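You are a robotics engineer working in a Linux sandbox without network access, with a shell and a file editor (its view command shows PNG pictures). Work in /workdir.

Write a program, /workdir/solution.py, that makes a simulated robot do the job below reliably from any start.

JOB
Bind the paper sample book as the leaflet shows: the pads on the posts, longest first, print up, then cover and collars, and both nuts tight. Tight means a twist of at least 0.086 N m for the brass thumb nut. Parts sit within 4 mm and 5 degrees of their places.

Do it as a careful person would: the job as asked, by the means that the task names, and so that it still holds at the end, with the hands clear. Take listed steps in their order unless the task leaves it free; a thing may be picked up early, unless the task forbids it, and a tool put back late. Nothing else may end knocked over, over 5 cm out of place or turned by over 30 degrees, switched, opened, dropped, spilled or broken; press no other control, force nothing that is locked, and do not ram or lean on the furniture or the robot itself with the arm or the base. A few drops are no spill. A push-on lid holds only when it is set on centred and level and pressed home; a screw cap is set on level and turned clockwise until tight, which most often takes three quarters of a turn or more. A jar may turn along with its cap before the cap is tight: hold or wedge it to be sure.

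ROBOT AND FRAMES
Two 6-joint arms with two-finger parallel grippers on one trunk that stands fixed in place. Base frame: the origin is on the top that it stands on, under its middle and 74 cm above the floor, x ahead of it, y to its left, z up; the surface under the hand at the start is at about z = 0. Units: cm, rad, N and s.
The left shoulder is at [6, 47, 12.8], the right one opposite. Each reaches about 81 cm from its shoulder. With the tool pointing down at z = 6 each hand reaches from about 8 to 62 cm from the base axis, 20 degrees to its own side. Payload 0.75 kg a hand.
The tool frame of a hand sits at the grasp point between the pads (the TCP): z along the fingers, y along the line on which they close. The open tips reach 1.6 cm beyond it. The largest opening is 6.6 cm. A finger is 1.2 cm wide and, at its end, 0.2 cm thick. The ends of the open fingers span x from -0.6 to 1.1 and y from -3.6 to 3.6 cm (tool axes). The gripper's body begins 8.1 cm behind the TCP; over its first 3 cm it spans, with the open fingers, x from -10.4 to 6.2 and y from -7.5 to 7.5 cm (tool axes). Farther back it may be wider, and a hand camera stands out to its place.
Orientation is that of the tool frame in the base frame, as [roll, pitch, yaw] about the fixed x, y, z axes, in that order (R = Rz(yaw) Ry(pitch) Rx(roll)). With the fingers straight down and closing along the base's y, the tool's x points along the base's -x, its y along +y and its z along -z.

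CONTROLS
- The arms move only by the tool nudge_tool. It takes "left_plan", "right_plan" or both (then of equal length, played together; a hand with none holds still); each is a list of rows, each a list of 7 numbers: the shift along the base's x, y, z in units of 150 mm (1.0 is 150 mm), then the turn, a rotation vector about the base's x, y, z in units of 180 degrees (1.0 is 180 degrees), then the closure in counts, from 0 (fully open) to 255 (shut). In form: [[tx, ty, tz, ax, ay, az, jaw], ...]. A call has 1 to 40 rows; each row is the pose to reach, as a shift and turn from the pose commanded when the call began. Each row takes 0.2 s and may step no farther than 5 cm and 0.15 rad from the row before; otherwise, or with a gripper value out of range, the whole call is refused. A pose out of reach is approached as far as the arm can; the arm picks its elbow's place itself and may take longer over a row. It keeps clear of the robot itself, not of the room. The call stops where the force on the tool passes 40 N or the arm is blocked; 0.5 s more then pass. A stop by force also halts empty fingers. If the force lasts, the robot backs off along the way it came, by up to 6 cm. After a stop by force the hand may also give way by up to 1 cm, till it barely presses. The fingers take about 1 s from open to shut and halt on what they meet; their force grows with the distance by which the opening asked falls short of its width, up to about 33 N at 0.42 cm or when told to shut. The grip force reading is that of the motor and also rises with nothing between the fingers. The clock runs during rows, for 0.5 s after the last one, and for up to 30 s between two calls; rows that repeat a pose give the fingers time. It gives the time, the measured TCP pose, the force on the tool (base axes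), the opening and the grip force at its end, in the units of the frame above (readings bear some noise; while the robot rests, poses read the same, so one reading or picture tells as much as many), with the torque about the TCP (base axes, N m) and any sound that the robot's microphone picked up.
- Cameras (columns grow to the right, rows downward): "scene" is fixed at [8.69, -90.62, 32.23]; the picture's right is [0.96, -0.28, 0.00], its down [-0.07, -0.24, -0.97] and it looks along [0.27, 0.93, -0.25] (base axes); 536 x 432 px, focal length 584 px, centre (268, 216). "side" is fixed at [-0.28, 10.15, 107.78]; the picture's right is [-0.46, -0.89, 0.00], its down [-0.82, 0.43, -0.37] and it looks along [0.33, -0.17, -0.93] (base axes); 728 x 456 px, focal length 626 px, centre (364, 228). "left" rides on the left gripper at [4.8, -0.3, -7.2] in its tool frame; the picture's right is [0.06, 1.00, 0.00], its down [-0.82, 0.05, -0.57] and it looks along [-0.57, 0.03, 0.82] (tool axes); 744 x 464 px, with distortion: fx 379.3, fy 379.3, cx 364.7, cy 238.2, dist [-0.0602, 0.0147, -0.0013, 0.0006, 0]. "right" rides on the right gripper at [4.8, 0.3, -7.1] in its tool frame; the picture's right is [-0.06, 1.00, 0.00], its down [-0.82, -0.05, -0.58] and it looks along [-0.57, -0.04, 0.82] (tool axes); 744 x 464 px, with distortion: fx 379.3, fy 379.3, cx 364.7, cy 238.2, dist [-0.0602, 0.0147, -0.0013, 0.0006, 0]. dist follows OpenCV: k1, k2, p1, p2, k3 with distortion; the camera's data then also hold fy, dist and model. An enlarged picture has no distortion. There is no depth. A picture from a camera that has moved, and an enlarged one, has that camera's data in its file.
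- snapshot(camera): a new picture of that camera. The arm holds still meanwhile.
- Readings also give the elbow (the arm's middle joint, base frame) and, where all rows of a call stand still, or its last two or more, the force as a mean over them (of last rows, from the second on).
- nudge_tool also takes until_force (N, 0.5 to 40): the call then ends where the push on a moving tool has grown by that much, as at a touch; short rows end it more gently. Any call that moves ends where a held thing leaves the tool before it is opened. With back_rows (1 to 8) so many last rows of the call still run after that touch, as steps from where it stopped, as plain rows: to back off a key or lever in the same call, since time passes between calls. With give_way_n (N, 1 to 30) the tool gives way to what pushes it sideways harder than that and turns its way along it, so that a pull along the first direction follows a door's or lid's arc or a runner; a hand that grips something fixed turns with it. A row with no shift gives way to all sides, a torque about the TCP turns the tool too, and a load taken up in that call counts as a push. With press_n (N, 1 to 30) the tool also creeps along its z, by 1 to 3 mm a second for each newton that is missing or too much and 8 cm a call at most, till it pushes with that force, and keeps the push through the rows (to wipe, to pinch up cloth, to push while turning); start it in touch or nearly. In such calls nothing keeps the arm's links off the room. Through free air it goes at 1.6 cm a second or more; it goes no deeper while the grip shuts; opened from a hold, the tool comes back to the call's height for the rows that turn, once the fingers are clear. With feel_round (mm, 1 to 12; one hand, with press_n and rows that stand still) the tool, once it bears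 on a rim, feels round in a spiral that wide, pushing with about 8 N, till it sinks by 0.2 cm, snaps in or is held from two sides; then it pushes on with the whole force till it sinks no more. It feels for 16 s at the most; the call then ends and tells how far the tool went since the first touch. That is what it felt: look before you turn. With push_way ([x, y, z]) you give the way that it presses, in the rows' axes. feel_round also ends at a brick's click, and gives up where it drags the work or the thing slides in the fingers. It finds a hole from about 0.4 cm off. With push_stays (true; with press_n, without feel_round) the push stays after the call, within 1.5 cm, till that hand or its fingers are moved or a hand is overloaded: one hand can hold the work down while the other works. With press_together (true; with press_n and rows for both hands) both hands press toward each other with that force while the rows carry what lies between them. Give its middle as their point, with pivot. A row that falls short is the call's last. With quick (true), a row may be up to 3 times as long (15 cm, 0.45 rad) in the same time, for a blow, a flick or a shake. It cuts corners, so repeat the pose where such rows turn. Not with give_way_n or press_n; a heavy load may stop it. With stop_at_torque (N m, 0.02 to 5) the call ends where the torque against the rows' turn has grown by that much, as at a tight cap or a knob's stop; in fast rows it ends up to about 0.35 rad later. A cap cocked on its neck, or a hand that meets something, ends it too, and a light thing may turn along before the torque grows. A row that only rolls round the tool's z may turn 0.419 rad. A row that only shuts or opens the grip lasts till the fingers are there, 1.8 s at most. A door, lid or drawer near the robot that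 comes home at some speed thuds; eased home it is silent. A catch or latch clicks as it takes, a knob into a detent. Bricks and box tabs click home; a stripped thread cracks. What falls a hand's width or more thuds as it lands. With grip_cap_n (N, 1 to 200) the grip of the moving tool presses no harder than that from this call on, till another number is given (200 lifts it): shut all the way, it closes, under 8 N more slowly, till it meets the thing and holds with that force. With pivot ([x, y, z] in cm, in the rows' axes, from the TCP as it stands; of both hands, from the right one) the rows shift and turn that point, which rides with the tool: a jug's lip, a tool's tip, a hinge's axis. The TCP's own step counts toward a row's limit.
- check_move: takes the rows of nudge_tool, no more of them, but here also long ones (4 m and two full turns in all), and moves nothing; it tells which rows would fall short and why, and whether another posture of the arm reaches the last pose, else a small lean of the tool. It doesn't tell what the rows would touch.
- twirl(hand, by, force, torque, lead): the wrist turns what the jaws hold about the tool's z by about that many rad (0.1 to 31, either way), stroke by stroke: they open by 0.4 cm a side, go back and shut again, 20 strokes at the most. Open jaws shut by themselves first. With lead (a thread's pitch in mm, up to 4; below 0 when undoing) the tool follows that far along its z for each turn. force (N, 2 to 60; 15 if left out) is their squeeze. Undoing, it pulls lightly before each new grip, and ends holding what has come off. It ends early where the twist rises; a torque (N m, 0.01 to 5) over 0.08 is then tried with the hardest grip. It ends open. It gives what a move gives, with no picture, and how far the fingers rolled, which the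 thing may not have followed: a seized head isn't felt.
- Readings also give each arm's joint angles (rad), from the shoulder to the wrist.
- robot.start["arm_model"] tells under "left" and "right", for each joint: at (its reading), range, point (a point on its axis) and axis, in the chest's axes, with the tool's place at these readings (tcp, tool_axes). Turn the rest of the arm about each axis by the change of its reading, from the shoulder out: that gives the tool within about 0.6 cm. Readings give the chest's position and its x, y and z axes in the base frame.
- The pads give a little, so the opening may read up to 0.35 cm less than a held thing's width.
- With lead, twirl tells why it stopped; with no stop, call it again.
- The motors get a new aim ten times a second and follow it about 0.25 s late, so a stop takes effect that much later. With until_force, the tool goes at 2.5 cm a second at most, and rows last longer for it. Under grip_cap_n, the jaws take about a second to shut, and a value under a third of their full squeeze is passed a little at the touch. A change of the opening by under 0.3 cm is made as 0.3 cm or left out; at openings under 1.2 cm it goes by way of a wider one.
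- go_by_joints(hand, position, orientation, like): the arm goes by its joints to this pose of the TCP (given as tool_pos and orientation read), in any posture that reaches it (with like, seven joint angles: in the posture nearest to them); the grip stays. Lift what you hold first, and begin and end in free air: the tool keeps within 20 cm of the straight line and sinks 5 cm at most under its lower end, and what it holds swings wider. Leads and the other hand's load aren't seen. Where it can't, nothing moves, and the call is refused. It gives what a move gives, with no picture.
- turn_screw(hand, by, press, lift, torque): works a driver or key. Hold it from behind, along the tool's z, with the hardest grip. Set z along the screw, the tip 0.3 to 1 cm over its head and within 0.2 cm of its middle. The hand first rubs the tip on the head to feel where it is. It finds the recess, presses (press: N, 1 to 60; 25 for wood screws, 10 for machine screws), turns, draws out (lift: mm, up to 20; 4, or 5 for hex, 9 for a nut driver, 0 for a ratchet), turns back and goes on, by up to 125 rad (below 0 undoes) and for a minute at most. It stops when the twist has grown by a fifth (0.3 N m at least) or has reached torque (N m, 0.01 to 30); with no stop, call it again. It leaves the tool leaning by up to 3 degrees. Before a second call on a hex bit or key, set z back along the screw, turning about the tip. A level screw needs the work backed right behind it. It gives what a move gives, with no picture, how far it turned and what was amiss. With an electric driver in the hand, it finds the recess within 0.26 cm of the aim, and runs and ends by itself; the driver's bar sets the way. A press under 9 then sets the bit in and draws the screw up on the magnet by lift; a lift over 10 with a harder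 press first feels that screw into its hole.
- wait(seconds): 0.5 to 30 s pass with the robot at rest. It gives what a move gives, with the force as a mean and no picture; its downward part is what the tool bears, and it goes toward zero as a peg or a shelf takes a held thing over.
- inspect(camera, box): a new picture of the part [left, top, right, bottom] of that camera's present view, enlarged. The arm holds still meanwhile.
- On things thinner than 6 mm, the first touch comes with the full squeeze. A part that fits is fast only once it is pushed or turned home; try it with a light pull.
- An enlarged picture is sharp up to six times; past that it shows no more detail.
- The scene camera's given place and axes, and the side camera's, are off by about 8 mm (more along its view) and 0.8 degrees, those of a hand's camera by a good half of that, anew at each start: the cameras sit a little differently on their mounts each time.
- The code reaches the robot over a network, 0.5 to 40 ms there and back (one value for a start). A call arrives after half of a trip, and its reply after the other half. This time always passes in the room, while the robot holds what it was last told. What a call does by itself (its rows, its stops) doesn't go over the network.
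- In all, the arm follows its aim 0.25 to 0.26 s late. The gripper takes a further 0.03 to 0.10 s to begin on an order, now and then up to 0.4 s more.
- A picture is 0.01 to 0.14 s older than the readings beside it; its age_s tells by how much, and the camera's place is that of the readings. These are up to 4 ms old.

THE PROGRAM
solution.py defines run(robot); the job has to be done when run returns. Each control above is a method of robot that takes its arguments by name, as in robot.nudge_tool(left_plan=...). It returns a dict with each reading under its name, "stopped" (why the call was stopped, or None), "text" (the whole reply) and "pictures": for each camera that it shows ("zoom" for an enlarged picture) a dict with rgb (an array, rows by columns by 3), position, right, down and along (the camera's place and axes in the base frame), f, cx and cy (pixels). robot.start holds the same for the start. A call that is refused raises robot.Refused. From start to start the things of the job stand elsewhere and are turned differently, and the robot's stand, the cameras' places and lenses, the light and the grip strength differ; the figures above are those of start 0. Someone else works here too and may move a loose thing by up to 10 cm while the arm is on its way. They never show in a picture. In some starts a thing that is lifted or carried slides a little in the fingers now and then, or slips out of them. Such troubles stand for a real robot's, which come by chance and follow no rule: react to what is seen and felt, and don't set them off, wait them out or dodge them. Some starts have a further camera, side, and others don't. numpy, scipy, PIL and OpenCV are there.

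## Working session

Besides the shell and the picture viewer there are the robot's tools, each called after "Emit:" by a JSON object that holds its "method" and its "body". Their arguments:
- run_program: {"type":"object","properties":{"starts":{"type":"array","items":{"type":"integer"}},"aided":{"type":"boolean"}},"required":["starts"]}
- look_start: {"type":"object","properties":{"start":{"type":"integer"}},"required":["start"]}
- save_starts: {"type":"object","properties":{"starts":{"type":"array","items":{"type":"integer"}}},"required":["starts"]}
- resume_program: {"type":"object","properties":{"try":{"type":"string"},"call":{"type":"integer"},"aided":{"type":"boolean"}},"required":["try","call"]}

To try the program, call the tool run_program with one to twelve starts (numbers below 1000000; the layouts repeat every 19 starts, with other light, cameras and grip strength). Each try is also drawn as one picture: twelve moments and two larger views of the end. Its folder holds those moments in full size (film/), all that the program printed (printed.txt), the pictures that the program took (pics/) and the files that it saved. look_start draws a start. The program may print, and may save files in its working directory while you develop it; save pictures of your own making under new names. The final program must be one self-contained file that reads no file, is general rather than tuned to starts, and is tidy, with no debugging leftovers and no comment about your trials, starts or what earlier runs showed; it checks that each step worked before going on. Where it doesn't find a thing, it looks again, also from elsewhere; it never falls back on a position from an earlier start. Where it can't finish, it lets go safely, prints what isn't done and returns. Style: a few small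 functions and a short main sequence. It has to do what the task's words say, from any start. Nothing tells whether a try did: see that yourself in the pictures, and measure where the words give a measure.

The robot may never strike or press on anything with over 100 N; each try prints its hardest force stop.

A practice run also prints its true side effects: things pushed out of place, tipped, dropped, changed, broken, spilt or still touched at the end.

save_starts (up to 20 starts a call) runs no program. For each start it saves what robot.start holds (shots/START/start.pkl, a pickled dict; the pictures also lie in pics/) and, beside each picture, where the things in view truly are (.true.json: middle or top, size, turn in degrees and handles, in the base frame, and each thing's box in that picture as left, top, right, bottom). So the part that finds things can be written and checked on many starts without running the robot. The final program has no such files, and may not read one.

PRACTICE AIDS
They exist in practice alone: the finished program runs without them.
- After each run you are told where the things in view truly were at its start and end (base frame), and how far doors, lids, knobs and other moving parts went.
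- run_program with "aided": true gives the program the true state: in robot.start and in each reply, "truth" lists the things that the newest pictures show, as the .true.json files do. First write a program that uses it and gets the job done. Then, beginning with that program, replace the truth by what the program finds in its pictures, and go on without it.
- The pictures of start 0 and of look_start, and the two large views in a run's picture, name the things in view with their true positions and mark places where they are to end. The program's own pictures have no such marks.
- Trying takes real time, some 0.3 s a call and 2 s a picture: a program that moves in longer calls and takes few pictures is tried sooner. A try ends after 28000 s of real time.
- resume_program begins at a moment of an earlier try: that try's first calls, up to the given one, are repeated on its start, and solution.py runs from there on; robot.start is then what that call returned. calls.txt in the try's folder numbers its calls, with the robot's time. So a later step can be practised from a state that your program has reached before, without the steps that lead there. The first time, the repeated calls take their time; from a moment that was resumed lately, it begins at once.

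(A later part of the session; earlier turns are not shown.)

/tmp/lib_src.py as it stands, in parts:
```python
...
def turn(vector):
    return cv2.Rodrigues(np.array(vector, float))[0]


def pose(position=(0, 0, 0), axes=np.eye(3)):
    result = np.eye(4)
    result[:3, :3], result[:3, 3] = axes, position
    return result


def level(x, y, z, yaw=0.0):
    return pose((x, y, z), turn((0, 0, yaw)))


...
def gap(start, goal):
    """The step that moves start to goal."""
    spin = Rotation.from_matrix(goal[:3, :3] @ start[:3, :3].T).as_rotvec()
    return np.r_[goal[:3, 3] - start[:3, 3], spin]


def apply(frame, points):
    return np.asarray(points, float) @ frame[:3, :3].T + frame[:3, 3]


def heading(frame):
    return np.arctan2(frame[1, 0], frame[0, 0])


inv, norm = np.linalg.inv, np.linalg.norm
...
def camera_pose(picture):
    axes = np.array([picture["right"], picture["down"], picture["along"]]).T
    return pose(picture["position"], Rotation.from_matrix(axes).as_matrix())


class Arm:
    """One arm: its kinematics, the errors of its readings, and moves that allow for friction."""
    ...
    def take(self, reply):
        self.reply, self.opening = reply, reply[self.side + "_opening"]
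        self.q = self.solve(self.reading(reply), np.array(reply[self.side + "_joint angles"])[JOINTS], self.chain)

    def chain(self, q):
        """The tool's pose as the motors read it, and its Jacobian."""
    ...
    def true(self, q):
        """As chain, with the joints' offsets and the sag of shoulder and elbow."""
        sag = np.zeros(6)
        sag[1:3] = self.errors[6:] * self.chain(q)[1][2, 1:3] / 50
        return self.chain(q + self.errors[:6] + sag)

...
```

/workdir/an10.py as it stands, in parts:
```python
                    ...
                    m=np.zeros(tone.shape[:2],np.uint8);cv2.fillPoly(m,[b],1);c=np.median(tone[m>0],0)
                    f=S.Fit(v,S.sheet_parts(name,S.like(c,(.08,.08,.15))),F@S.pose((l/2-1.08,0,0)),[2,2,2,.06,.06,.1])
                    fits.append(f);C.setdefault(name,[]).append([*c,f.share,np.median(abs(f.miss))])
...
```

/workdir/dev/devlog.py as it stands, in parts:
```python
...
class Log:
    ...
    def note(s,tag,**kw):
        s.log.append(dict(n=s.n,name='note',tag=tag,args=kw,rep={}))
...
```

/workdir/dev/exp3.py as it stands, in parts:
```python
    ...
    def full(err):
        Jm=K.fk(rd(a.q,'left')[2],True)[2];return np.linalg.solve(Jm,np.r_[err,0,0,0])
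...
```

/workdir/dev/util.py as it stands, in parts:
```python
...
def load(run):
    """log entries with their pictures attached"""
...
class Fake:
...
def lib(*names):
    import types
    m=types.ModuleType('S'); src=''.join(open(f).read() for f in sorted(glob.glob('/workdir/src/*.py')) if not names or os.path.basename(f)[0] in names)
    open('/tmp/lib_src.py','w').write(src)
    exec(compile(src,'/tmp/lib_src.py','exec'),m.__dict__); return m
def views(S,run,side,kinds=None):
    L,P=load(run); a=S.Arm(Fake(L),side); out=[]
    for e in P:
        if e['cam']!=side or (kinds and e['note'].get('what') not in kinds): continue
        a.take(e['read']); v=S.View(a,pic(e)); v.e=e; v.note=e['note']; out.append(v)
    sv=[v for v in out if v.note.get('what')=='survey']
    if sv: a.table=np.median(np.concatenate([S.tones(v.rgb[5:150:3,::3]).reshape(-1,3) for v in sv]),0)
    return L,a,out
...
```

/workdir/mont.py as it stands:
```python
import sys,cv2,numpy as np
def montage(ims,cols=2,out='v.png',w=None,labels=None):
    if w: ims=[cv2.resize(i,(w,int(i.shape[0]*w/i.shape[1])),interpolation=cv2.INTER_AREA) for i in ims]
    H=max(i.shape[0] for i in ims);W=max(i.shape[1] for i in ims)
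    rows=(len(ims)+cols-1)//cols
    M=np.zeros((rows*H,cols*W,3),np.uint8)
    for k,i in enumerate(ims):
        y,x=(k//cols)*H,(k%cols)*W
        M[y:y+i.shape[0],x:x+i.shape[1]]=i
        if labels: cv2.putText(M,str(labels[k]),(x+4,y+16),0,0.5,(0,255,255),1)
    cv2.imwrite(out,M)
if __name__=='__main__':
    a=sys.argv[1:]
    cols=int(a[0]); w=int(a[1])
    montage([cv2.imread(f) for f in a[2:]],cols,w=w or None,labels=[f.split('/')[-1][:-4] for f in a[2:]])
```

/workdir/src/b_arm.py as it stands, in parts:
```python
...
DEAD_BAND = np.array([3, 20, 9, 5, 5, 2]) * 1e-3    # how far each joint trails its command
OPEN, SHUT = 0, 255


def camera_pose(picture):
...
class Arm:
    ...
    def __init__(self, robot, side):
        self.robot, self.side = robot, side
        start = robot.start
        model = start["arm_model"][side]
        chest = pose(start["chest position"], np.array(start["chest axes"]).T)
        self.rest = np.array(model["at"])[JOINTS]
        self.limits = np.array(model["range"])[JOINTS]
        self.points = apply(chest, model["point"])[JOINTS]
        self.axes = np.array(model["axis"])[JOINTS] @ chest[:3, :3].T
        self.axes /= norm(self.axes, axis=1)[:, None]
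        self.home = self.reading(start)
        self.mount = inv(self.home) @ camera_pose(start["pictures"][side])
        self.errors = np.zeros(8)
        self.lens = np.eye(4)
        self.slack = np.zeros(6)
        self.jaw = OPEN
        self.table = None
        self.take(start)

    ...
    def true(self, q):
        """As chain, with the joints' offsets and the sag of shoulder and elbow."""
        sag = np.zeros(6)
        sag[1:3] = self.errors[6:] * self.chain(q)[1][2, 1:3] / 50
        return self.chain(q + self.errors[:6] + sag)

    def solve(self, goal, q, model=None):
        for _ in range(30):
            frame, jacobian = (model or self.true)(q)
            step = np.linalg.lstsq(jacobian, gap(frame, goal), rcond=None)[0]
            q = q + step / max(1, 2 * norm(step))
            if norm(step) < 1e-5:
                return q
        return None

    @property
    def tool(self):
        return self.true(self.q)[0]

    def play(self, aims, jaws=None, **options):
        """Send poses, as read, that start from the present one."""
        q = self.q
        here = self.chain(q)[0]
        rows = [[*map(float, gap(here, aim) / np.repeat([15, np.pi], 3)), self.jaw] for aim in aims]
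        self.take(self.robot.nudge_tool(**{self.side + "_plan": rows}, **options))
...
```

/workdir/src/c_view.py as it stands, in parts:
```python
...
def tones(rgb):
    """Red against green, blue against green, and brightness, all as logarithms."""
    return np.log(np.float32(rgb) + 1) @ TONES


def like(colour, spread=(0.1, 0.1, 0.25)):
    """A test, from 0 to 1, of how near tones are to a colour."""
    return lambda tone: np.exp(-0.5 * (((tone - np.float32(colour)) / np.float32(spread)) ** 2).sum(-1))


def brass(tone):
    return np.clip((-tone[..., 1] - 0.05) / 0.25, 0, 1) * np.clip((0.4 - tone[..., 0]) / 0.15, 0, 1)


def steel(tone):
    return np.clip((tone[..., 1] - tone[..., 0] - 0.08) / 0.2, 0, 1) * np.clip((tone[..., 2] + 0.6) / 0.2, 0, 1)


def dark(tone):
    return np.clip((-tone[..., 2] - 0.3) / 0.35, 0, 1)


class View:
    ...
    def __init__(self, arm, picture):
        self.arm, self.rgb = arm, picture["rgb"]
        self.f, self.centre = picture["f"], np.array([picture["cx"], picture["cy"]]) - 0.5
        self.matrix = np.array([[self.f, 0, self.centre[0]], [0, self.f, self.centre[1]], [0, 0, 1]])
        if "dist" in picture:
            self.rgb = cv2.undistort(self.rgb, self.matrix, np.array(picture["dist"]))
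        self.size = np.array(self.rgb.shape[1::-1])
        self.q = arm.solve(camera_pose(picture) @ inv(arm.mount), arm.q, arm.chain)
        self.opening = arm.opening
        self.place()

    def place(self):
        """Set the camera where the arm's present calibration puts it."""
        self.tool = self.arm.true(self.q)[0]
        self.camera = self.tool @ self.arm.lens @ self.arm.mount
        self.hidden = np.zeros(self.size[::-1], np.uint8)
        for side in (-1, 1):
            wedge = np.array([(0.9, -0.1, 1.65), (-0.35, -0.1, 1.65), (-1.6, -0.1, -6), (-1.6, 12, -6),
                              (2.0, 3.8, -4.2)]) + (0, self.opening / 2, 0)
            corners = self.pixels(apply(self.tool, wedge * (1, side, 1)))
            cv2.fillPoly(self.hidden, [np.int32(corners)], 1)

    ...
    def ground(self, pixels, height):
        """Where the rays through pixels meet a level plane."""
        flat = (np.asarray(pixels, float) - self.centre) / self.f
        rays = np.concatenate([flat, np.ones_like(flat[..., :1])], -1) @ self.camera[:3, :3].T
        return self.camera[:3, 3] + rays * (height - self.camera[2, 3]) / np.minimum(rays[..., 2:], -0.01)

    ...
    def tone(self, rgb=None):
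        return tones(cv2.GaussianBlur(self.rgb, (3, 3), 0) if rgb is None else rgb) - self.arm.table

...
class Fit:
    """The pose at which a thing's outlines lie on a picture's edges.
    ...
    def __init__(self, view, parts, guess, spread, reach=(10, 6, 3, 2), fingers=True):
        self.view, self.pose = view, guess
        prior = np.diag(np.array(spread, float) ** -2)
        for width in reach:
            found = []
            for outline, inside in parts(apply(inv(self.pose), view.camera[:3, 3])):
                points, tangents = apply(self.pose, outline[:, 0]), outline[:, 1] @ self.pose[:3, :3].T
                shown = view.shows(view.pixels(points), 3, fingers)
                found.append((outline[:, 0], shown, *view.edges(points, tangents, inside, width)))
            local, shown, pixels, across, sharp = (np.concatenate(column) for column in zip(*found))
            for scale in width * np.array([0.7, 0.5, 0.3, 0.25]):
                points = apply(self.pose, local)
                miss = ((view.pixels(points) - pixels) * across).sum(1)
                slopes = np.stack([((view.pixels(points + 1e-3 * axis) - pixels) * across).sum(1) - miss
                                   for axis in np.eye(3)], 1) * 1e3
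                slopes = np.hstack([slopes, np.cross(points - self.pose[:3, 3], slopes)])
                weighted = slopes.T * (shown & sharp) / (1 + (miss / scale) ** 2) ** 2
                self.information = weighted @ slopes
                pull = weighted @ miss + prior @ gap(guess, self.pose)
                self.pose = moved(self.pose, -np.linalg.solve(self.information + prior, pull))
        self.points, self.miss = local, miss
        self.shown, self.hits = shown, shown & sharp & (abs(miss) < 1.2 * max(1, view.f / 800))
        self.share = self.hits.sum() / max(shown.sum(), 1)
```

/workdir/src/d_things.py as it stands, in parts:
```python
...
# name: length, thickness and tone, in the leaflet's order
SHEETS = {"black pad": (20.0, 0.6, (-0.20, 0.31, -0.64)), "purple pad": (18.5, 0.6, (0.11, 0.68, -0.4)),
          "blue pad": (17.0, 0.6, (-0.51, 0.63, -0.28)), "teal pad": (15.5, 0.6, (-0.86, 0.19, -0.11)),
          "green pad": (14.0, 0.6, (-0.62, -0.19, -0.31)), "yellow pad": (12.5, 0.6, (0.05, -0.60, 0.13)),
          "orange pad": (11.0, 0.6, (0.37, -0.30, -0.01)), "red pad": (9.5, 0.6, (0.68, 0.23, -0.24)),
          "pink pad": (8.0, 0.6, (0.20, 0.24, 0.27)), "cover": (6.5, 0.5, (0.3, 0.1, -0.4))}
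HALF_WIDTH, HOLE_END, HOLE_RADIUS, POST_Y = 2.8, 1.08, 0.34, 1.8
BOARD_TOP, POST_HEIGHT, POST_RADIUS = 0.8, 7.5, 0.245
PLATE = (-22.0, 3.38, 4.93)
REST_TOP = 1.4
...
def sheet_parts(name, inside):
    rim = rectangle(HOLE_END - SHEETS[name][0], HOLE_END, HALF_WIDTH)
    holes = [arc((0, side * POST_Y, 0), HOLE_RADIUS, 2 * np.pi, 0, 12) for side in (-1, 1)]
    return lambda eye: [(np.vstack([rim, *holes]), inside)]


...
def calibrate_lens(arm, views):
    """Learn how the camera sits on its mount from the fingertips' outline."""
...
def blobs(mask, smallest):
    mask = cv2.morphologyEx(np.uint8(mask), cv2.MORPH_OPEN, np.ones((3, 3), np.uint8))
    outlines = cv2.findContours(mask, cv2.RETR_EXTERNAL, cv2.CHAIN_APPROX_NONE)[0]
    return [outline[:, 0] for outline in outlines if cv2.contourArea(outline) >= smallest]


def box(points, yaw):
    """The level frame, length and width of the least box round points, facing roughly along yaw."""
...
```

```bash
cd /workdir; sed -i 's/HALF_WIDTH, HOLE_END, HOLE_RADIUS, POST_Y = 2.8, 1.08, 0.34, 1.8/HALF_WIDTH, HOLE_END, HOLE_RADIUS, POST_Y = 2.8, 1.19, 0.32, 1.8/' src/d_things.py; sed -i 's/l\/2-1.08/l\/2-1.19/' an10.py; python3 an10.py >/dev/null; cat > an12.py <<'EOF'
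import sys;sys.path.insert(0,'dev')
from util import *
S=lib();OBS=pickle.load(open('obs.pkl','rb'))
def bundle(a,lens,obs,sig):
    names=sorted({o['name'] for o in obs});n=len(sig)
    x0=np.r_[np.zeros(n),np.ravel([[*o['pose'][:2,3],S.heading(o['pose'])] for o in [[o for o in obs if o['name']==k][0] for k in names]])]
    W=[np.linalg.cholesky(np.linalg.inv(np.linalg.inv(o['info'])+np.diag([.03]*3+[.002]*3)**2)).T for o in obs]
    def cams(x,obs):
        a.errors=x[:8];ln=S.pose((0,0,1.6),S.turn(x[8:11]))@S.pose((0,0,-1.6))@lens;d={}
        for o in obs:
            if o['k'] not in d:
                q=o['q'];J=a.chain(q)[1];ex=np.zeros(6);ex[4]=x[11]*J[2,4]/20;ex[3]=x[12]*J[2,3]/20
                d[o['k']]=a.true(q+ex)[0]@ln@a.mount
        return d
    def gaps(x):
        d=cams(x,obs);lm=dict(zip(names,x[n:].reshape(-1,3)))
        return [S.gap(S.level(*lm[o['name']][:2],o['z'],lm[o['name']][2]),d[o['k']]@o['rel']) for o in obs]
    r=S.least_squares(lambda x:np.r_[np.concatenate([w@g for w,g in zip(W,gaps(x))]),x[:n]/sig],x0,loss='soft_l1',x_scale=np.r_[sig,[1,1,.03]*len(names)],max_nfev=15)
    return r.x,np.array(gaps(r.x)),dict(zip(names,r.x[n:].reshape(-1,3))),cams
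if __name__=='__main__':
  for (run,side),(obs,lens) in list(OBS.items())[:12]:
    L,P=load(run);a=S.Arm(Fake(L),side)
    obs=[o for o in obs if o['name']!='board']
    x,g,lm,_=bundle(a,lens,obs,np.array([.02,.03,.03,.05,.05,.1,.03,.03,.008,.008,.008,.02,.02]))
    near=np.array([o['what']=='pad' for o in obs])
    e=[S.apply(S.level(*lm[o['name']][:2],0,lm[o['name']][2]),(1.19-S.SHEETS[o['name']][0]/2,0,0))[:2]-o['truth']['centre'][:2] for o in obs]
    print(run[-7:],side,len(obs),np.degrees(x[:13]).round(1),'rms',g[near,:3].std(0).round(2),np.degrees(g[near,3:]).std(0).round(2),'far',g[~near,:3].std(0).round(2),'abs',np.mean(e,0).round(2))
EOF
time python3 an12.py
```

```text
_start0 left 22 [-2.3 -0.7  0.4  2.7 -0.9 -0.6 -0.3 -0.1  0.1  0.1  0.   0.2 -0.2] rms [0.05 0.03 0.04] [0.2  0.16 0.19] far [0.07 0.03 0.09] abs [0.87 0.75]
_start0 right 10 [-0.1  0.1 -0.1  0.5 -0.1  0.8  0.1  0.3 -0.1  0.1  0.   0.3 -0.3] rms [0.08 0.01 0.03] [0.24 0.09 0.1 ] far [0.05 0.06 0.1 ] abs [0.21 0.04]
_start2 left 25 [-1.1  0.7 -0.3  3.1 -0.4  1.9  0.3  0.5  0.1  0.2 -0.   0.8 -1.3] rms [0.16 0.23 0.07] [0.18 0.35 0.51] far [0.19 0.13 0.11] abs [ 0.57 -0.66]
_start2 right 10 [-4.  -0.9  0.6  3.5 -0.2 -3.7  0.7 -1.1 -0.2  0.  -0.  -0.6  0.2] rms [0.23 0.22 0.26] [0.24 0.24 0.09] far [0.13 0.21 0.09] abs [ 1.53 -2.35]
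start20 left 19 [-0.  -0.7  0.3 -1.4 -1.  -2.4 -0.5 -0.6  0.1 -0.2  0.   0.2 -0.2] rms [0.04 0.01 0.05] [0.24 0.37 0.08] far [0.08 0.03 0.14] abs [0.26 0.45]
start20 right 7 [ 1.2 -0.3  0.2 -0.7 -1.1  1.3 -0.3 -0.2  0.  -0.1  0.  -0.2 -0.5] rms [0.79 0.01 0.17] [0.16 0.18 0.11] far [0.29 0.01 0.01] abs [-0.22 -1.05]
start22 left 22 [-0.3  0.2 -0.8  0.4  1.5 -1.5 -0.1 -0.5 -0.1 -0.3  0.   0.   0.1] rms [0.08 0.03 0.05] [0.16 0.37 0.07] far [0.07 0.02 0.11] abs [-0.12  0.  ]
start22 right 5 [ 1.6  1.  -0.3 -1.8  1.1  2.   1.2  0.2  0.1  0.2  0.   0.3  0.2] rms [0.03 0.01 0.02] [0.38 0.3  0.01] far [0.04 0.01 0.01] abs [-0.86  0.56]
start23 left 19 [-1.1 -0.2  0.1  1.2 -0.2 -0.6  0.  -0.3 -0.   0.1  0.   0.  -0.2] rms [0.05 0.02 0.07] [0.19 0.22 0.09] far [0.1  0.01 0.19] abs [0.33 0.29]
start23 right 6 [-0.3 -0.4 -0.3 -1.3  1.2 -1.6 -0.7  0.  -0.2 -0.  -0.  -0.6 -0.6] rms [0.03 0.   0.03] [0.35 0.12 0.05] far [0.03 0.   0.08] abs [-0.14 -0.56]
start25 left 22 [ 0.7 -0.  -0.6 -0.8  0.1  0.4 -0.2 -0.4 -0.1  0.1 -0.  -0.2 -0.1] rms [0.04 0.02 0.02] [0.31 0.65 0.1 ] far [0.14 0.03 0.21] abs [ 0.06 -0.08]
start25 right 9 [-1.  -0.6  0.2  0.8 -0.5 -2.5 -0.6  0.1 -0.1 -0.1 -0.  -0.4  0. ] rms [0.01 0.01 0.03] [0.19 0.14 0.03] far [0.02 0.03 0.01] abs [ 0.69 -0.34]
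real	0m12.465s
user	0m12.599s
sys	0m0.028s
```

```bash
cd /workdir; cat > an13.py <<'EOF'
from an12 import *
sig=np.array([.02,.03,.03,.05,.05,.1,.03,.03,.008,.008,.008,.02,.02])
for (run,side),(obs,lens) in list(OBS.items())[12:]:
    L,P=load(run);a=S.Arm(Fake(L),side)
    obs=[o for o in obs if o['name']!='board']
    x,g,lm,_=bundle(a,lens,obs,sig)
    near=np.array([o['what']=='pad' for o in obs])
    print(run[-7:],side,len(obs),np.degrees(x[:13]).round(1),'rms',g[near,:3].std(0).round(2),np.degrees(g[near,3:]).std(0).round(2),'far',g[~near,:3].std(0).round(2))
for side in ('left','right'):
    run='runs/008_start2';obs,lens=OBS[run,side];L,P=load(run);a=S.Arm(Fake(L),side);obs=[o for o in obs if o['name']!='board']
    x,g,lm,_=bundle(a,lens,obs,sig)
    for o,gg in zip(obs,g): print(o['k'],o['what'],o['name'][:4],gg[:3].round(2),np.degrees(gg[3:]).round(1),o['q'].round(2))
EOF
python3 an13.py
```

```text
start26 left 11 [ 2.5 -0.3 -0.2 -3.8  0.   3.1 -0.9  0.1  0.1 -0.2 -0.   0.1 -0.2] rms [0.56 0.58 0.23] [ 2.34  1.3  37.88] far [0. 0. 0.]
start26 right 12 [-0.7  0.7 -0.5  2.3  1.6  1.5  1.2 -0.5  0.2  0.1  0.  -0.  -0.5] rms [0.03 0.03 0.06] [0.13 0.18 0.03] far [0.04 0.03 0.05]
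start27 left 19 [ 0.1 -0.2 -0.4  0.9  0.5  1.6 -0.2 -0.8  0.  -0.4 -0.   0.4 -0.1] rms [0.15 0.02 0.11] [0.29 0.56 0.09] far [0.06 0.02 0.11]
start27 right 9 [-2.   0.1 -0.3  3.  -0.3  0.   0.3  0.1 -0.2  0.3  0.   0.3 -0.6] rms [0.08 0.02 0.01] [0.24 0.23 0.08] far [0.11 0.04 0.1 ]
start32 left 20 [-2.2  0.3 -0.4  2.8  0.6 -1.4  0.   0.1 -0.1 -0.   0.  -0.2 -0.2] rms [0.15 0.06 0.12] [0.31 0.54 0.14] far [0.27 0.09 0.57]
start32 right 3 [-1.4 -0.3  0.   2.3  0.3 -1.4  0.4 -0.3  0.   0.2 -0.   0.1 -0.2] rms [0.02 0.   0.08] [0.12 0.11 0.  ] far [0. 0. 0.]
start33 left 17 [ 1.7  0.1 -0.4 -3.2  0.5 -0.6 -0.2 -0.1  0.2  0.2  0.  -0.1 -0.1] rms [0.12 0.02 0.05] [0.11 0.62 0.08] far [0.02 0.02 0.04]
start33 right 10 [-0.3  0.1 -0.6 -0.8  0.8  2.2  0.1 -0.5  0.2  0.4  0.  -0.  -0.2] rms [0.02 0.01 0.01] [0.14 0.15 0.02] far [0.03 0.03 0.05]
start35 left 18 [ 2.8  0.1 -0.4 -2.2  1.2  2.6 -0.1 -0.2 -0.1 -0.  -0.  -0.2 -0. ] rms [0.09 0.04 0.07] [0.31 0.4  0.1 ] far [0.19 0.07 0.33]
start35 right 8 [ 0.7 -0.5  0.2 -0.5 -1.   0.8 -0.3  0.  -0.  -0.1  0.  -0.1 -0.7] rms [0.01 0.01 0.02] [0.32 0.09 0.05] far [0.03 0.03 0.07]
start37 left 22 [-2.1 -0.9  0.   1.6 -1.  -2.4 -0.8 -0.2 -0.1 -0.1  0.  -0.1 -0.1] rms [0.08 0.04 0.06] [0.29 0.23 0.07] far [0.15 0.07 0.33]
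start37 right 11 [ 2.7  1.1 -0.6 -1.8  1.4  3.   1.   0.1  0.1  0.2  0.   0.2  0. ] rms [0.01 0.03 0.03] [0.16 0.15 0.03] far [0.05 0.05 0.06]
0 survey pink [-0.1  -0.26  0.07] [-0.6 -0.3 -0.3] [ 0.91 -0.16  1.38 -0.27  1.7   0.83]
0 survey cove [-0.43 -0.03  0.16] [-0.4  0.6  0. ] [ 0.91 -0.16  1.38 -0.27  1.7   0.83]
1 survey blue [ 0.26 -0.06 -0.11] [-0.2  0.7  0.2] [ 0.79 -0.06  1.3   0.    1.9   0.8 ]
1 survey red  [-0.02 -0.01 -0.05] [-0.6  1.3  0.1] [ 0.79 -0.06  1.3   0.    1.9   0.8 ]
1 survey pink [ 0.05 -0.23 -0.01] [-0.7 -0.1 -0.2] [ 0.79 -0.06  1.3   0.    1.9   0.8 ]
1 survey cove [-0.22 -0.01 -0.  ] [-0.6  0.3 -0.1] [ 0.79 -0.06  1.3   0.    1.9   0.8 ]
2 survey red  [-0.   -0.07 -0.14] [-1.   1.1  0.2] [0.7  0.03 1.28 0.29 2.11 0.81]
2 survey pink [ 0.05 -0.27 -0.11] [-0.9 -0.5 -0.2] [0.7  0.03 1.28 0.29 2.11 0.81]
2 survey cove [-0.19 -0.04 -0.08] [-0.5  0.6  0.2] [0.7  0.03 1.28 0.29 2.11 0.81]
5 small yell [-0.11  0.03 -0.03] [-0.2  0.2  0.7] [1.1  0.63 0.97 0.01 1.56 0.54]
7 small yell [-0.2  -0.37 -0.04] [-0.3  0.3  0.6] [ 1.27  0.37  1.36 -0.01  1.4   0.64]
9 pad cove [-0.09  0.53 -0.  ] [-0.4 -0.9 -0.1] [0.49 0.31 1.44 0.01 1.35 0.44]
10 pad red  [-0.06 -0.06 -0.  ] [-0.6 -0.5 -0.1] [ 0.69 -0.17  2.11  0.    1.19  0.57]
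10 pad pink [ 0.11 -0.26 -0.09] [-0.   0.3  0. ] [ 0.69 -0.17  2.11  0.    1.19  0.57]
10 pad cove [-0.11 -0.06 -0.11] [0.1 0.  0.1] [ 0.69 -0.17  2.11  0.    1.19  0.57]
11 pad pink [-0.01  0.41 -0.1 ] [-0.3 -0.2 -0.1] [0.3  0.24 1.63 0.   1.27 0.27]
12 pad blue [-0.1  -0.09  0.06] [-0.3 -0.2 -0. ] [ 0.44 -0.45  2.19  0.    1.4   0.32]
12 pad gree [-0.04 -0.2   0.07] [-0.4  0.3  1.1] [ 0.44 -0.45  2.19  0.    1.4   0.32]
12 pad pink [-0.09 -0.24 -0.08] [-0.1  0.1 -0. ] [ 0.44 -0.45  2.19  0.    1.4   0.32]
12 pad cove [-0.36 -0.08 -0.1 ] [-0.2  0.2  0. ] [ 0.44 -0.45  2.19  0.    1.4   0.32]
13 pad purp [ 0.32 -0.09  0.04] [0.  0.3 1. ] [ 0.04 -0.4   2.25  0.    1.3  -0.07]
13 pad gree [-0.23  0.01  0.05] [-0.3 -0.1  1.1] [ 0.04 -0.4   2.25  0.    1.3  -0.07]
14 pad purp [-0.01 -0.    0.02] [-0.  -0.1  1. ] [-0.35 -0.45  2.13  0.01  1.45 -0.47]
15 board cove [ 0.31 -0.19 -0.34] [-0.2  0.2 -0.3] [ 1.13  0.2   1.36 -0.02  1.62  1.12]
16 board cove [ 0.08 -0.01 -0.07] [-0.7  0.4 -0.4] [0.88 0.17 1.55 0.   1.43 0.88]
1 survey teal [ 0.12  0.06 -0.29] [-0.4  0.8  0. ] [ 0.79 -0.06  1.31  0.01  1.9   0.79]
1 survey yell [ 0.31  0.03 -0.27] [-0.7  0.8 -0. ] [ 0.79 -0.06  1.31  0.01  1.9   0.79]
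2 survey teal [ 0.1  -0.44 -0.33] [-1.1  0.9  0.5] [0.7  0.02 1.29 0.29 2.11 0.81]
2 survey oran [-0.04 -0.   -0.1 ] [ 2.8 -0.8  0.2] [0.7  0.02 1.29 0.29 2.11 0.81]
3 pad blac [-0.31 -0.01 -0.22] [-1.2 -0.1  0.1] [ 1.   -0.51  2.13 -0.01  1.5   1.33]
3 pad oran [ 0.35 -0.11 -0.37] [-1.4  0.1 -0.1] [ 1.   -0.51  2.13 -0.01  1.5   1.33]
4 pad oran [ 0.01  0.48 -0.03] [-0.8 -0.4  0.1] [ 0.92 -0.11  2.07  0.01  1.17  1.24]
7 pad teal [-0.22  0.01  0.16] [-0.8 -0.6  0.1] [ 1.05  0.09  1.68 -0.01  1.36  1.38]
7 pad yell [-0.01  0.01  0.05] [-0.9 -0.1 -0. ] [ 1.05  0.09  1.68 -0.01  1.36  1.38]
8 pad yell [-0.3   0.37  0.43] [-0.7 -0.5  0. ] [ 1.05  0.41  1.34 -0.    1.4   1.38]
```

```bash
cd /workdir; cat > an14.py <<'EOF'
import sys;sys.path.insert(0,'dev')
from util import *
S=lib()
for run in sorted(glob.glob('runs/00[89]_*')):
    L,P=load(run);a=S.Arm(Fake(L),'left');d=[]
    for e in P:
        if e['cam']=='left' and e['kind']=='left':
            a.take(e['read']);d.append(np.r_[S.gap(a.chain(a.q)[0]@a.mount,S.camera_pose(e['meta'])),a.q-np.array(e['read']['left_joint angles'])[S.JOINTS]])
    m=P[0]['meta'];ch=np.array([np.r_[e['read']['chest position'],np.ravel(e['read']['chest axes'])] for e in P])
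    print(run[-7:],m['f'],m['cx'],m['cy'],m['age_s'],np.abs(d).max(0),ch.std(0)[:3],ch.std(0)[3:].max().round(4))
EOF
python3 an14.py
```

```text
_start0 379.3 364.7 238.2 0.023 [0.056 0.047 0.04  0.002 0.002 0.002 0.002 0.003 0.004 0.002 0.004 0.003] [0. 0. 0.] 0.0
_start2 379.3 364.7 238.2 0.029 [0.031 0.058 0.021 0.002 0.001 0.001 0.002 0.002 0.002 0.003 0.002 0.002] [0. 0. 0.] 0.0
start20 379.3 364.7 238.2 0.033 [0.055 0.017 0.048 0.002 0.002 0.002 0.002 0.002 0.005 0.003 0.004 0.002] [0. 0. 0.] 0.0
start22 379.3 364.7 238.2 0.101 [0.039 0.051 0.067 0.002 0.001 0.001 0.002 0.001 0.002 0.001 0.003 0.002] [0. 0. 0.] 0.0
start23 379.3 364.7 238.2 0.092 [0.035 0.045 0.047 0.001 0.001 0.001 0.001 0.002 0.002 0.001 0.001 0.003] [0. 0. 0.] 0.0
start25 379.3 364.7 238.2 0.023 [0.04  0.036 0.029 0.002 0.001 0.001 0.002 0.002 0.002 0.002 0.003 0.003] [0. 0. 0.] 0.0
start26 379.3 364.7 238.2 0.044 [0.022 0.032 0.038 0.002 0.002 0.002 0.002 0.001 0.002 0.003 0.002 0.003] [0. 0. 0.] 0.0
start27 379.3 364.7 238.2 0.025 [0.021 0.036 0.029 0.001 0.002 0.001 0.003 0.003 0.004 0.002 0.003 0.002] [0. 0. 0.] 0.0
start32 379.3 364.7 238.2 0.125 [0.046 0.056 0.049 0.001 0.001 0.001 0.003 0.003 0.002 0.002 0.002 0.003] [0. 0. 0.] 0.0
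start33 379.3 364.7 238.2 0.04 [0.027 0.054 0.027 0.002 0.001 0.001 0.002 0.002 0.005 0.002 0.003 0.002] [0. 0. 0.] 0.0
start35 379.3 364.7 238.2 0.04 [0.045 0.05  0.06  0.002 0.002 0.002 0.003 0.002 0.007 0.002 0.005 0.002] [0. 0. 0.] 0.0
start37 379.3 364.7 238.2 0.039 [0.058 0.062 0.052 0.001 0.002 0.002 0.002 0.002 0.004 0.002 0.004 0.002] [0. 0. 0.] 0.0
```

```bash
cd /workdir; cat > an15.py <<'EOF'
import sys;sys.path.insert(0,'dev')
from util import *
S=lib();OBS=pickle.load(open('obs.pkl','rb'))
def bundle(a,lens,obs,sig,extra):
    names=sorted({o['name'] for o in obs});n=len(sig)
    x0=np.r_[np.zeros(n),np.ravel([[*o['pose'][:2,3],S.heading(o['pose'])] for o in [[o for o in obs if o['name']==k][0] for k in names]])]
    W=[np.linalg.cholesky(np.linalg.inv(np.linalg.inv(o['info'])+np.diag([.03]*3+[.002]*3)**2)).T for o in obs]
    def gaps(x):
        a.errors=x[:8];ln=S.pose((0,0,1.6),S.turn(x[8:11]))@S.pose((0,0,-1.6))@lens;d={}
        for o in obs:
            if o['k'] not in d: d[o['k']]=extra(a,o,x[11:n])@ln@a.mount
        lm=dict(zip(names,x[n:].reshape(-1,3)))
        return [S.gap(S.level(*lm[o['name']][:2],o['z'],lm[o['name']][2]),d[o['k']]@o['rel']) for o in obs]
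    r=S.least_squares(lambda x:np.r_[np.concatenate([w@g for w,g in zip(W,gaps(x))]),x[:n]/sig],x0,loss='soft_l1',x_scale=np.r_[sig,[1,1,.03]*len(names)],max_nfev=15)
    return r.x[:n],r.cost/len(obs)
sig=np.array([.03,.03,.03,.05,.05,.1,.03,.03,.008,.008,.008])
for run,side in [('runs/008_start2','left'),('runs/008_start2','right'),('runs/008_start0','left'),('runs/009_start27','left'),('runs/009_start32','left')]:
    obs,lens=OBS[run,side];L,a,V=views(S,run,side);obs=[o for o in obs if o['name']!='board']
    qs=[a.rest]+[v.q for v in V];sg=[np.zeros(6)]
    for q0,q1 in zip(qs,qs[1:]): sg.append(np.where(abs(q1-q0)>.01,np.sign(q1-q0),sg[-1]))
    for o in obs:o['sg']=sg[o['k']+1]
    for name,s2,ex in (('none',[],lambda a,o,x:a.true(o['q'])[0]),('backlash',[.01]*6,lambda a,o,x:a.true(o['q']-x*o['sg'])[0]),('gain',[.02]*6,lambda a,o,x:a.true(o['q']+x*(o['q']-a.rest))[0]),('base',[.02]*2+[.5],lambda a,o,x:S.pose((0,0,x[2]),S.turn((x[0],x[1],0)))@a.true(o['q'])[0])):
        x,c=bundle(a,lens,obs,np.r_[sig,s2],ex);print(run[-7:],side,name,round(c,2),np.degrees(x[:8]).round(1),(x[11:]*1000).round(1))
EOF
python3 an15.py
```

```text
_start2 left none 7.17 [-0.6  0.8 -0.5  2.9 -0.4  3.3  0.4  0.2] []
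_start2 left backlash 17.35 [-1.4  0.6 -0.4  2.3 -0.1  1.3  0.   0.4] [ 3.8 -0.7  0.9  5.9  0.5 -6.3]
_start2 left gain 13.45 [-1.5  0.4 -0.2  2.6 -0.3  1.8  0.1  0.5] [  2.4  -8.   -2.4 -17.3   5.6  15. ]
_start2 left base 10.9 [-1.   0.1 -0.6  2.6 -0.1  2.4 -0.   0.3] [ 0.8 11.  51.4]
_start2 right none 6.85 [-5.4 -0.9  0.5  4.   0.  -5.   0.5 -0.9] []
_start2 right backlash 11.48 [-5.  -0.6  0.3  3.3  0.1 -4.6  0.3 -0.6] [ 2.   1.9  1.4  1.1 -0.3  1.6]
_start2 right gain 7.8 [-4.9 -0.7  0.2  3.5  0.4 -4.7  0.2 -0.3] [-12.8   0.9   4.5   3.2  -5.8   4.6]
_start2 right base 4.03 [-5.7 -1.   0.3  4.1 -0.  -5.4 -0.  -0.9] [  3.1   2.  197.7]
_start0 left none 1.6 [-2.5 -0.7  0.4  2.7 -0.9 -0.4 -0.3 -0.1] []
_start0 left backlash 1.25 [-2.4 -0.6  0.3  2.7 -0.8 -0.4 -0.2 -0. ] [-0.3  0.1  0.3 -0.2  0.5 -0.2]
_start0 left gain 0.89 [-2.3 -0.4  0.4  2.6 -0.9 -0.4  0.   0. ] [ 3.8  5.2 -0.1  0.5 -2.6  3.2]
_start0 left base 1.69 [-2.6 -0.6  0.4  2.7 -1.  -0.5 -0.3 -0.2] [ -1.    0.9 181.5]
start27 left none 0.95 [ 0.3  0.  -0.1  0.9  0.6  1.7 -0.1 -0. ] []
start27 left backlash 0.93 [ 0.3 -0.2 -0.   0.8  0.4  1.6 -0.2  0. ] [ 0.4  0.2 -0.4  0.2 -0.4 -0.1]
start27 left gain 1.02 [ 0.3 -0.  -0.2  0.7  0.4  1.7 -0.2  0.2] [-5.  -0.8  0.9 -2.7 -2.1  1.8]
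start27 left base 0.9 [ 0.3 -0.1  0.   0.8  0.3  1.7 -0.1 -0.2] [ 1.8 -1.4 29.1]
start32 left none 2.03 [-2.7  0.4 -0.5  2.9  0.8 -1.6  0.1  0.1] []
start32 left backlash 4.58 [-2.5  0.2 -0.4  2.5  0.6 -1.6 -0.3  0.5] [ 2.  -0.7 -2.7  1.2 -0.8  0.1]
start32 left gain 2.81 [-2.7  0.2 -0.5  2.8  0.7 -1.5 -0.1  0.3] [ 1.3 -2.2  0.1 -4.5 -1.8  3.5]
start32 left base 1.83 [-2.7 -0.1 -0.5  2.9  0.9 -1.5 -0.   0.1] [-0.1  6.2 87.5]
```

```bash
cd /workdir; python3 - <<'EOF'
s=open('an15.py').read()
a=s.index("    r=S.least_squares");b=s.index("sig=np.array([.03")
s=s[:a]+'''    res=lambda x:np.r_[np.concatenate([w@g for w,g in zip(W,gaps(x))]),x[:n]/sig]
    x=x0
    for it in range(8):
        r=res(x);J=np.array([(res(x+1e-5*e)-r)/1e-5 for e in np.eye(len(x))]).T
        w=np.ones(len(r))
        for k in range(3):
            dx=-np.linalg.lstsq(J*w[:,None],r*w,rcond=None)[0];rr=r+J@dx
            w[:-n]=np.repeat((1+(rr[:-n].reshape(-1,6)**2).sum(1)/10)**-.5,6)
        x=x+dx
    global G;G=np.array(gaps(x))
    return x[:n],np.median((res(x)[:-n].reshape(-1,6)**2).sum(1))
'''+s[b:].replace("[.03,.03,.03,.05,.05,.1,.03,.03,","[.06,.04,.04,.08,.05,.1,.02,.02,")
open('an15.py','w').write(s)
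EOF
python3 an15.py
```

```text
_start2 left none 1.32 [-0.4 -0.4  0.3  3.1 -0.6  3.6 -0.2 -0. ] []
_start2 left backlash 0.99 [-0.4 -0.3  0.2  3.  -0.5  3.7 -0.2 -0. ] [ 0.2 -0.1 -0.1 -0.2  0.2 -0.1]
_start2 left gain 1.07 [ 0.4 -0.6  0.8  3.1 -0.6  3.8 -0.2  0.3] [ 5.4 -0.4 -2.   1.2 -4.4  2.4]
_start2 left base 1.05 [ 0.8  0.4  0.1  3.1 -0.7  3.7  0.  -0.2] [ -2.7  -4.7 196.4]
_start2 right none 0.67 [ 0.  -1.   0.1  4.  -0.8 -6.6 -0.4 -0.5] []
_start2 right backlash 0.51 [-0.1 -1.  -0.   4.1 -0.8 -6.5 -0.4 -0.7] [ 0.2  0.2  0.6 -0.1  0.3  0.3]
_start2 right gain 0.59 [ 0.1 -1.   0.2  4.  -0.7 -6.7 -0.4 -0.4] [ 3.2  3.1  1.6 -0.7  0.1  0.6]
_start2 right base 0.47 [ 0.1 -1.3  0.2  4.  -0.5 -6.8 -0.6 -0.2] [ 0.9  8.4 50.5]
_start0 left none 1.09 [-0.4 -0.6  0.1  2.6 -0.9 -0.4 -0.3 -0.3] []
_start0 left backlash 0.97 [ 0.1 -0.6  0.1  2.5 -0.8 -0.3 -0.3 -0.4] [-0.4 -0.2 -0.  -0.5  0.3  0.5]
_start0 left gain 0.88 [-0.1 -0.5  0.2  2.5 -0.7 -0.3 -0.1 -0.3] [ 3.7  3.  -0.2  2.4 -2.   0.4]
_start0 left base 0.78 [-0.4 -0.5  0.2  2.6 -1.  -0.4 -0.1 -0.3] [ -2.4   4.3 276.8]
start27 left none 1.41 [ 0.4  0.  -0.1  0.9  0.6  1.7 -0.1 -0.1] []
start27 left backlash 1.17 [ 0.4 -0.3  0.2  0.9  0.6  1.6 -0.3  0.2] [-0.2  0.2 -0.3  0.2 -0.6 -0.4]
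start27 left gain 1.37 [ 0.4 -0.3  0.1  0.8  0.6  1.7 -0.4  0.3] [ 3.2 -2.2  0.4 -0.1 -1.4  4.1]
start27 left base 1.42 [ 0.4  0.2 -0.1  0.8  0.4  1.7  0.1 -0.2] [ 1.  -1.3 86.9]
start32 left none 2.6 [-0.7  0.  -0.7  2.8  0.9 -1.5 -0.3 -0.4] []
start32 left backlash 1.33 [-1.3 -0.1 -0.7  2.8  0.9 -1.5 -0.5 -0.3] [-0.1  0.7  0.3  0.5 -0.2  0.2]
start32 left gain 1.19 [-0.  -0.3 -0.2  2.8  0.8 -1.7 -0.5  0.4] [-2.6 -1.4 -0.2 -7.5 -1.8 -3.4]
start32 left base 1.47 [-0.6 -0.4 -0.5  2.8  1.  -1.5 -0.3 -0.1] [1.8 8.7 9.9]
```

```bash
cd /workdir; python3 - <<'EOF'
s=open('src/b_arm.py').read()
s=s.replace("self.errors = np.zeros(8)","self.errors = np.zeros(11)").replace("self.errors[6:] *","self.errors[6:8] *")
s=s.replace('''    @property
    def tool(self):''','''    def camera(self, tool):
        return tool @ pose((0, 0, TIP), turn(self.errors[8:])) @ pose((0, 0, -TIP)) @ self.lens @ self.mount

    @property
    def tool(self):''')
s=s.replace("OPEN, SHUT = 0, 255\n","OPEN, SHUT = 0, 255\nTIP = 1.6                                           # the fingertips, beyond the tool's origin\n")
open('src/b_arm.py','w').write(s)
s=open('src/c_view.py').read()
s=s.replace("self.camera = self.tool @ self.arm.lens @ self.arm.mount","self.camera = self.arm.camera(self.tool)")
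s=s.replace("        self.points, self.miss = local, miss\n","        self.relative = inv(view.camera) @ self.pose\n        self.points, self.miss = local, miss\n")
open('src/c_view.py','w').write(s)
EOF
cat >> src/d_things.py <<'EOF'

def colour_within(view, outline):
    mask = cv2.fillPoly(np.zeros_like(view.hidden), [outline], 1)
    return np.median(view.tone(view.rgb[mask > 0]), 0)


def find_sheet(view, name, yaw=0.0, top=REST_TOP + 0.6, lean=0.05):
    """The best fit of a pad or the cover in a picture. Its holes are expected along yaw."""
    length, _, colour = SHEETS[name]
    fits = []
    for outline in blobs((like(colour, (0.06, 0.06, 0.2))(view.tone()) > 0.15) & (view.hidden == 0), 150):
        frame, long, wide = box(view.ground(outline, top), yaw)
        parts = sheet_parts(name, like(colour_within(view, outline), (0.08, 0.08, 0.15)))
        for quarter, along, across in ((0, long, wide), (2, long, wide), (1, wide, long), (3, wide, long)):
            if 0.55 * length < along < 1.2 * length + 1 and 4.3 < across < 7.5 and frame[0, 3] < 60:
                guess = frame @ level(0, 0, 0, quarter * np.pi / 2) @ pose((along / 2 - HOLE_END, 0, 0))
                fit = Fit(view, parts, guess, [2, 2, 2, lean, lean, 0.1])
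                if fit.share > 0.55 and fit.hits[24:36].sum() > 5 and fit.hits.sum() > 45:
                    fits.append((fit.hits.sum() + 5 * np.cos(heading(fit.pose) - yaw), fit))
    return max(fits, key=lambda entry: entry[0])[1] if fits else None


def find_board(view):
    """The best fit of the plate that holds the back board with its posts."""
    fits = []
    for outline in blobs((steel(view.tone()) > 0.5) & (view.hidden == 0), 1000):
        frame, long, wide = box(view.ground(outline, BOARD_TOP), 0)
        if 17 < long < 29 and 8 < wide < 12.5:
            for end in (long / 2 - PLATE[1], -long / 2 - PLATE[0]):
                fit = Fit(view, board_parts, frame @ pose((end, 0, 0)), [2, 2, 2, 0.05, 0.05, 0.1], (16, 12, 8, 5, 3, 2))
                if fit.share > 0.6 and fit.hits[72:].sum() > 20 and fit.hits[:72].sum() > 35:
                    fits.append(fit)
    return max(fits, key=lambda fit: fit.hits.sum()) if fits else None


def calibrate_joints(arms, marks):
    """Adjust the arms' errors till all fits of a thing agree and show it level at its height.

    marks lists name, height and fit. Returns each thing's pose.
    """
    places = {name: np.array([*fit.pose[:2, 3], heading(fit.pose)]) for name, _, fit in marks}
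    doubt = np.r_[np.tile([0.01, 0.015, 0.015, 0.06, 0.03, 0.08, 0.01, 0.01, 0.008, 0.008, 0.008], len(arms)),
                  np.full(3 * len(places), 100)]
    for patience in (1e5, 1e3, 100, 30, 10, 10, 10):
        normal = np.diag(doubt ** -2)
        pull = normal @ np.concatenate([arm.errors for arm in arms] + [np.zeros(3 * len(places))])
        for name, height, fit in marks:
            arm, (x, y, yaw) = fit.view.arm, places[name]
            tool, joints = arm.true(fit.view.q)
            seen = arm.camera(tool) @ fit.relative
            lens = np.vstack([np.cross(tool[:3, :3].T, -TIP * tool[:3, 2]).T, tool[:3, :3]])
            twists = np.hstack([joints, joints[:, 1:3] * joints[2, 1:3] / 50, lens])
            twists[:3] += np.cross(twists[3:].T, seen[:3, 3] - tool[:3, 3]).T
            slopes = np.zeros((6, len(doubt)))
            slopes[:, 11 * arms.index(arm):][:, :11] = twists
            slopes[[0, 1, 5], 11 * len(arms) + 3 * list(places).index(name) + np.arange(3)] = -1
            miss = gap(level(x, y, height, yaw), seen)
            weight = inv(inv(fit.information + 1e-3 * np.eye(6)) + np.diag([0.03] * 3 + [0.002] * 3) ** 2)
            weight /= 1 + miss @ weight @ miss / patience
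            normal += slopes.T @ weight @ slopes
            pull += slopes.T @ weight @ miss
        step = -np.linalg.solve(normal, pull)
        for arm, part in zip(arms, step[:11 * len(arms)].reshape(-1, 11)):
            arm.errors += part
        for place, part in zip(places.values(), step[11 * len(arms):].reshape(-1, 3)):
            place += part
    return {name: level(*places[name][:2], height, places[name][2]) for name, height, _ in marks}

EOF
python3 - <<'EOF'
s=open('/workdir/src/d_things.py').read()
a=s.index('SHEETS = {');b=s.index('HALF_WIDTH, HOLE_END')
s=s[:a]+'''SHEETS = {"black pad": (20.0, 0.6, (-0.20, 0.31, -0.68)), "purple pad": (18.5, 0.6, (0.20, 0.70, -0.22)),
          "blue pad": (17.0, 0.6, (-0.51, 0.60, -0.22)), "teal pad": (15.5, 0.6, (-0.87, 0.18, -0.19)),
          "green pad": (14.0, 0.6, (-0.62, -0.22, -0.23)), "yellow pad": (12.5, 0.6, (0.06, -0.59, 0.07)),
          "orange pad": (11.0, 0.6, (0.38, -0.29, -0.09)), "red pad": (9.5, 0.6, (0.67, 0.20, -0.24)),
          "pink pad": (8.0, 0.6, (0.21, 0.24, 0.19)), "cover": (6.5, 0.5, (0.25, 0.01, -0.41))}
'''+s[b:]
open('/workdir/src/d_things.py','w').write(s)
s=open('/workdir/src/c_view.py').read()
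s=s.replace('''    return np.clip((tone[..., 1] - tone[..., 0] - 0.08) / 0.2, 0, 1) * np.clip((tone[..., 2] + 0.6) / 0.2, 0, 1)''','''    red, blue, bright = np.moveaxis(tone, -1, 0)
    return (ramp(blue - red + 0.4 * np.maximum(bright, 0), 0.08, 0.28) * ramp(bright, -0.6, -0.4)
            * ramp(red, -0.42, -0.32) * ramp(red, 0.08, 0.0))''')
s=s.replace('''def brass(tone):
    return np.clip((-tone[..., 1] - 0.05) / 0.25, 0, 1) * np.clip((0.4 - tone[..., 0]) / 0.15, 0, 1)''','''def ramp(value, none, full):
    return np.clip((value - none) / (full - none), 0, 1)


def brass(tone):
    return ramp(tone[..., 1], -0.05, -0.3) * ramp(tone[..., 0], 0.4, 0.25)''')
s=s.replace("np.clip((-tone[..., 2] - 0.3) / 0.35, 0, 1)","ramp(tone[..., 2], -0.3, -0.65)")
s=s.replace('''        return tones(cv2.GaussianBlur(self.rgb, (3, 3), 0) if rgb is None else rgb) - self.arm.table''','''        return (self.tones if rgb is None else tones(rgb)) - self.arm.table''')
s=s.replace("        self.size = np.array(","        self.tones = tones(cv2.GaussianBlur(self.rgb, (3, 3), 0))\n        self.size = np.array(")
open('/workdir/src/c_view.py','w').write(s)
EOF
cat > an16.py <<'EOF'
import sys,time;sys.path.insert(0,'dev')
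from util import *
S=lib();CAL={}
for run in sorted(glob.glob('runs/00[89]_*')):
    arms=[];marks=[];t0=time.time()
    for side in ('left','right'):
        L,a,V=views(S,run,side);arms.append(a)
        S.calibrate_lens(a,[v for v in V if v.note['what']=='survey'])
        for v in V:
            if v.e['kind']=='zoom':continue
            v.place()
            for n,(l,th,c) in S.SHEETS.items():
                f=S.find_sheet(v,n)
                if f and f.share>.75: marks.append((n,1.4+th,f))
            f=S.find_board(v)
            if f: marks.append(('board',.8,f))
    t1=time.time();pl=S.calibrate_joints(arms,marks);truth=L[-1]['args']['truth'];E=[]
    for n,(l,th,c) in S.SHEETS.items():
        t=[t for t in truth if n.split()[0] in t['name']][0]
        E.append(np.r_[S.apply(pl[n],(1.19-l/2,0,0))[:2]-t['centre'][:2],np.degrees(S.heading(pl[n]))-t['yaw']-90])
    G=np.array([S.gap(pl[n],f.view.arm.camera(f.view.arm.true(f.view.q)[0])@f.relative) for n,h,f in marks]);b=np.array([m[0]=='board' for m in marks])
    print(run[-7:],len(marks),b.sum(),'%.1f %.1f'%(t1-t0,time.time()-t1),'err',np.mean(E,0).round(2),np.std(E,0).round(2),'board',pl['board'][:2,3].round(2),np.median(G[b],0)[:3].round(2),np.degrees(np.median(G[b],0)[3:]).round(2),'bad',(abs(G[:,:3]).max(1)>.5).sum(),np.degrees(arms[0].errors[:8]).round(1))
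    CAL[run]=([(a.errors,a.lens) for a in arms],pl)
pickle.dump(CAL,open('cal.pkl','wb'))
EOF
python3 an16.py
```

```text
_start0 57 3 5.0 0.1 err [ 0.25 -0.18  0.11] [0.05 0.06 0.23] board [40.8  -0.16] [-0.52 -0.04  0.63] [-0.17 -1.27 -0.15] bad 5 [-0.8 -0.5  0.1  2.6 -1.  -0.4 -0.2 -0.3]
_start2 48 3 4.3 0.1 err [ 0.16 -0.3  -0.04] [0.04 0.03 0.23] board [40.73  9.72] [-0.4   0.    0.54] [-0.43 -1.02  0.02] bad 6 [-0.9 -0.5  0.3  3.1 -0.6  3.6 -0.3 -0.1]
start20 51 2 4.3 0.1 err [0.59 0.3  1.04] [0.31 0.16 0.15] board [41.13 10.46] [-0.36  0.11  0.91] [-0.83 -0.5   0.14] bad 1 [-0.1 -0.2  0.2 -1.5 -0.8 -2.3 -0.1 -0.2]
start22 43 4 4.2 0.1 err [-0.3  -0.24 -0.31] [0.11 0.06 0.06] board [40.15  9.77] [-0.33  0.06  0.48] [-0.46 -0.81  0.14] bad 2 [ 0.1  0.2 -0.6  0.4  1.4 -1.5 -0.1 -0.3]
start23 48 3 4.8 0.1 err [-0.03 -0.11 -0.01] [0.11 0.08 0.35] board [ 40.24 -10.01] [-0.25 -0.22  0.61] [-0.58 -1.02  0.13] bad 3 [-0.1 -0.6 -0.   1.1 -0.4 -0.5 -0.2 -0.8]
start25 48 3 4.4 0.1 err [ 0.24  0.08 -0.1 ] [0.04 0.04 0.14] board [40.8  10.09] [-0.37 -0.03  0.49] [ 0.19 -0.48  0.03] bad 2 [ 0.4  0.  -0.7 -0.8 -0.   0.3 -0.2 -0.6]
start26 40 4 4.2 0.1 err [-0.01  0.08 -0.68] [0.3  0.12 0.36] board [ 40.32 -10.07] [-0.3  -0.16  0.58] [-0.14 -0.04  0.05] bad 4 [ 2.1  0.6 -0.3 -5.  -0.7  4.5  0.   0.1]
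start27 51 4 4.4 0.1 err [0.21 0.26 0.36] [0.08 0.08 0.04] board [40.86 -9.63] [-0.35 -0.09  0.54] [-0.07 -0.47 -0.06] bad 6 [-0.7 -0.5  0.3  0.8  0.3  1.6 -0.3 -0. ]
start32 41 3 4.4 0.1 err [-0.   -0.05  0.17] [0.05 0.09 0.34] board [40.57  9.92] [-0.37  0.13  0.47] [-0.08 -0.47  0.1 ] bad 5 [-1.1  0.1 -0.6  2.8  0.9 -1.5 -0.3 -0.2]
start33 51 2 5.1 0.1 err [-0.12  0.14 -0.34] [0.03 0.06 0.17] board [40.32  0.16] [-0.46 -0.01  0.59] [-0.02 -1.38 -0.09] bad 2 [ 1.2 -0.2 -0.3 -3.2  0.4 -0.6 -0.3 -0.5]
start35 41 3 4.4 0.1 err [0.11 0.2  0.64] [0.19 0.09 0.36] board [40.39 10.35] [-0.27  0.32  0.77] [-0.21 -1.13  0.36] bad 5 [ 0.4  0.2 -0.4 -2.1  0.9  2.4 -0.  -0.2]
start37 45 2 4.4 0.1 err [ 0.11 -0.3  -0.34] [0.27 0.09 0.24] board [ 40.52 -10.33] [-0.35 -0.16  0.98] [ 0.85 -0.8  -0.19] bad 2 [-0.1  0.1 -0.6  1.7 -0.7 -2.5 -0.1 -0.3]
```

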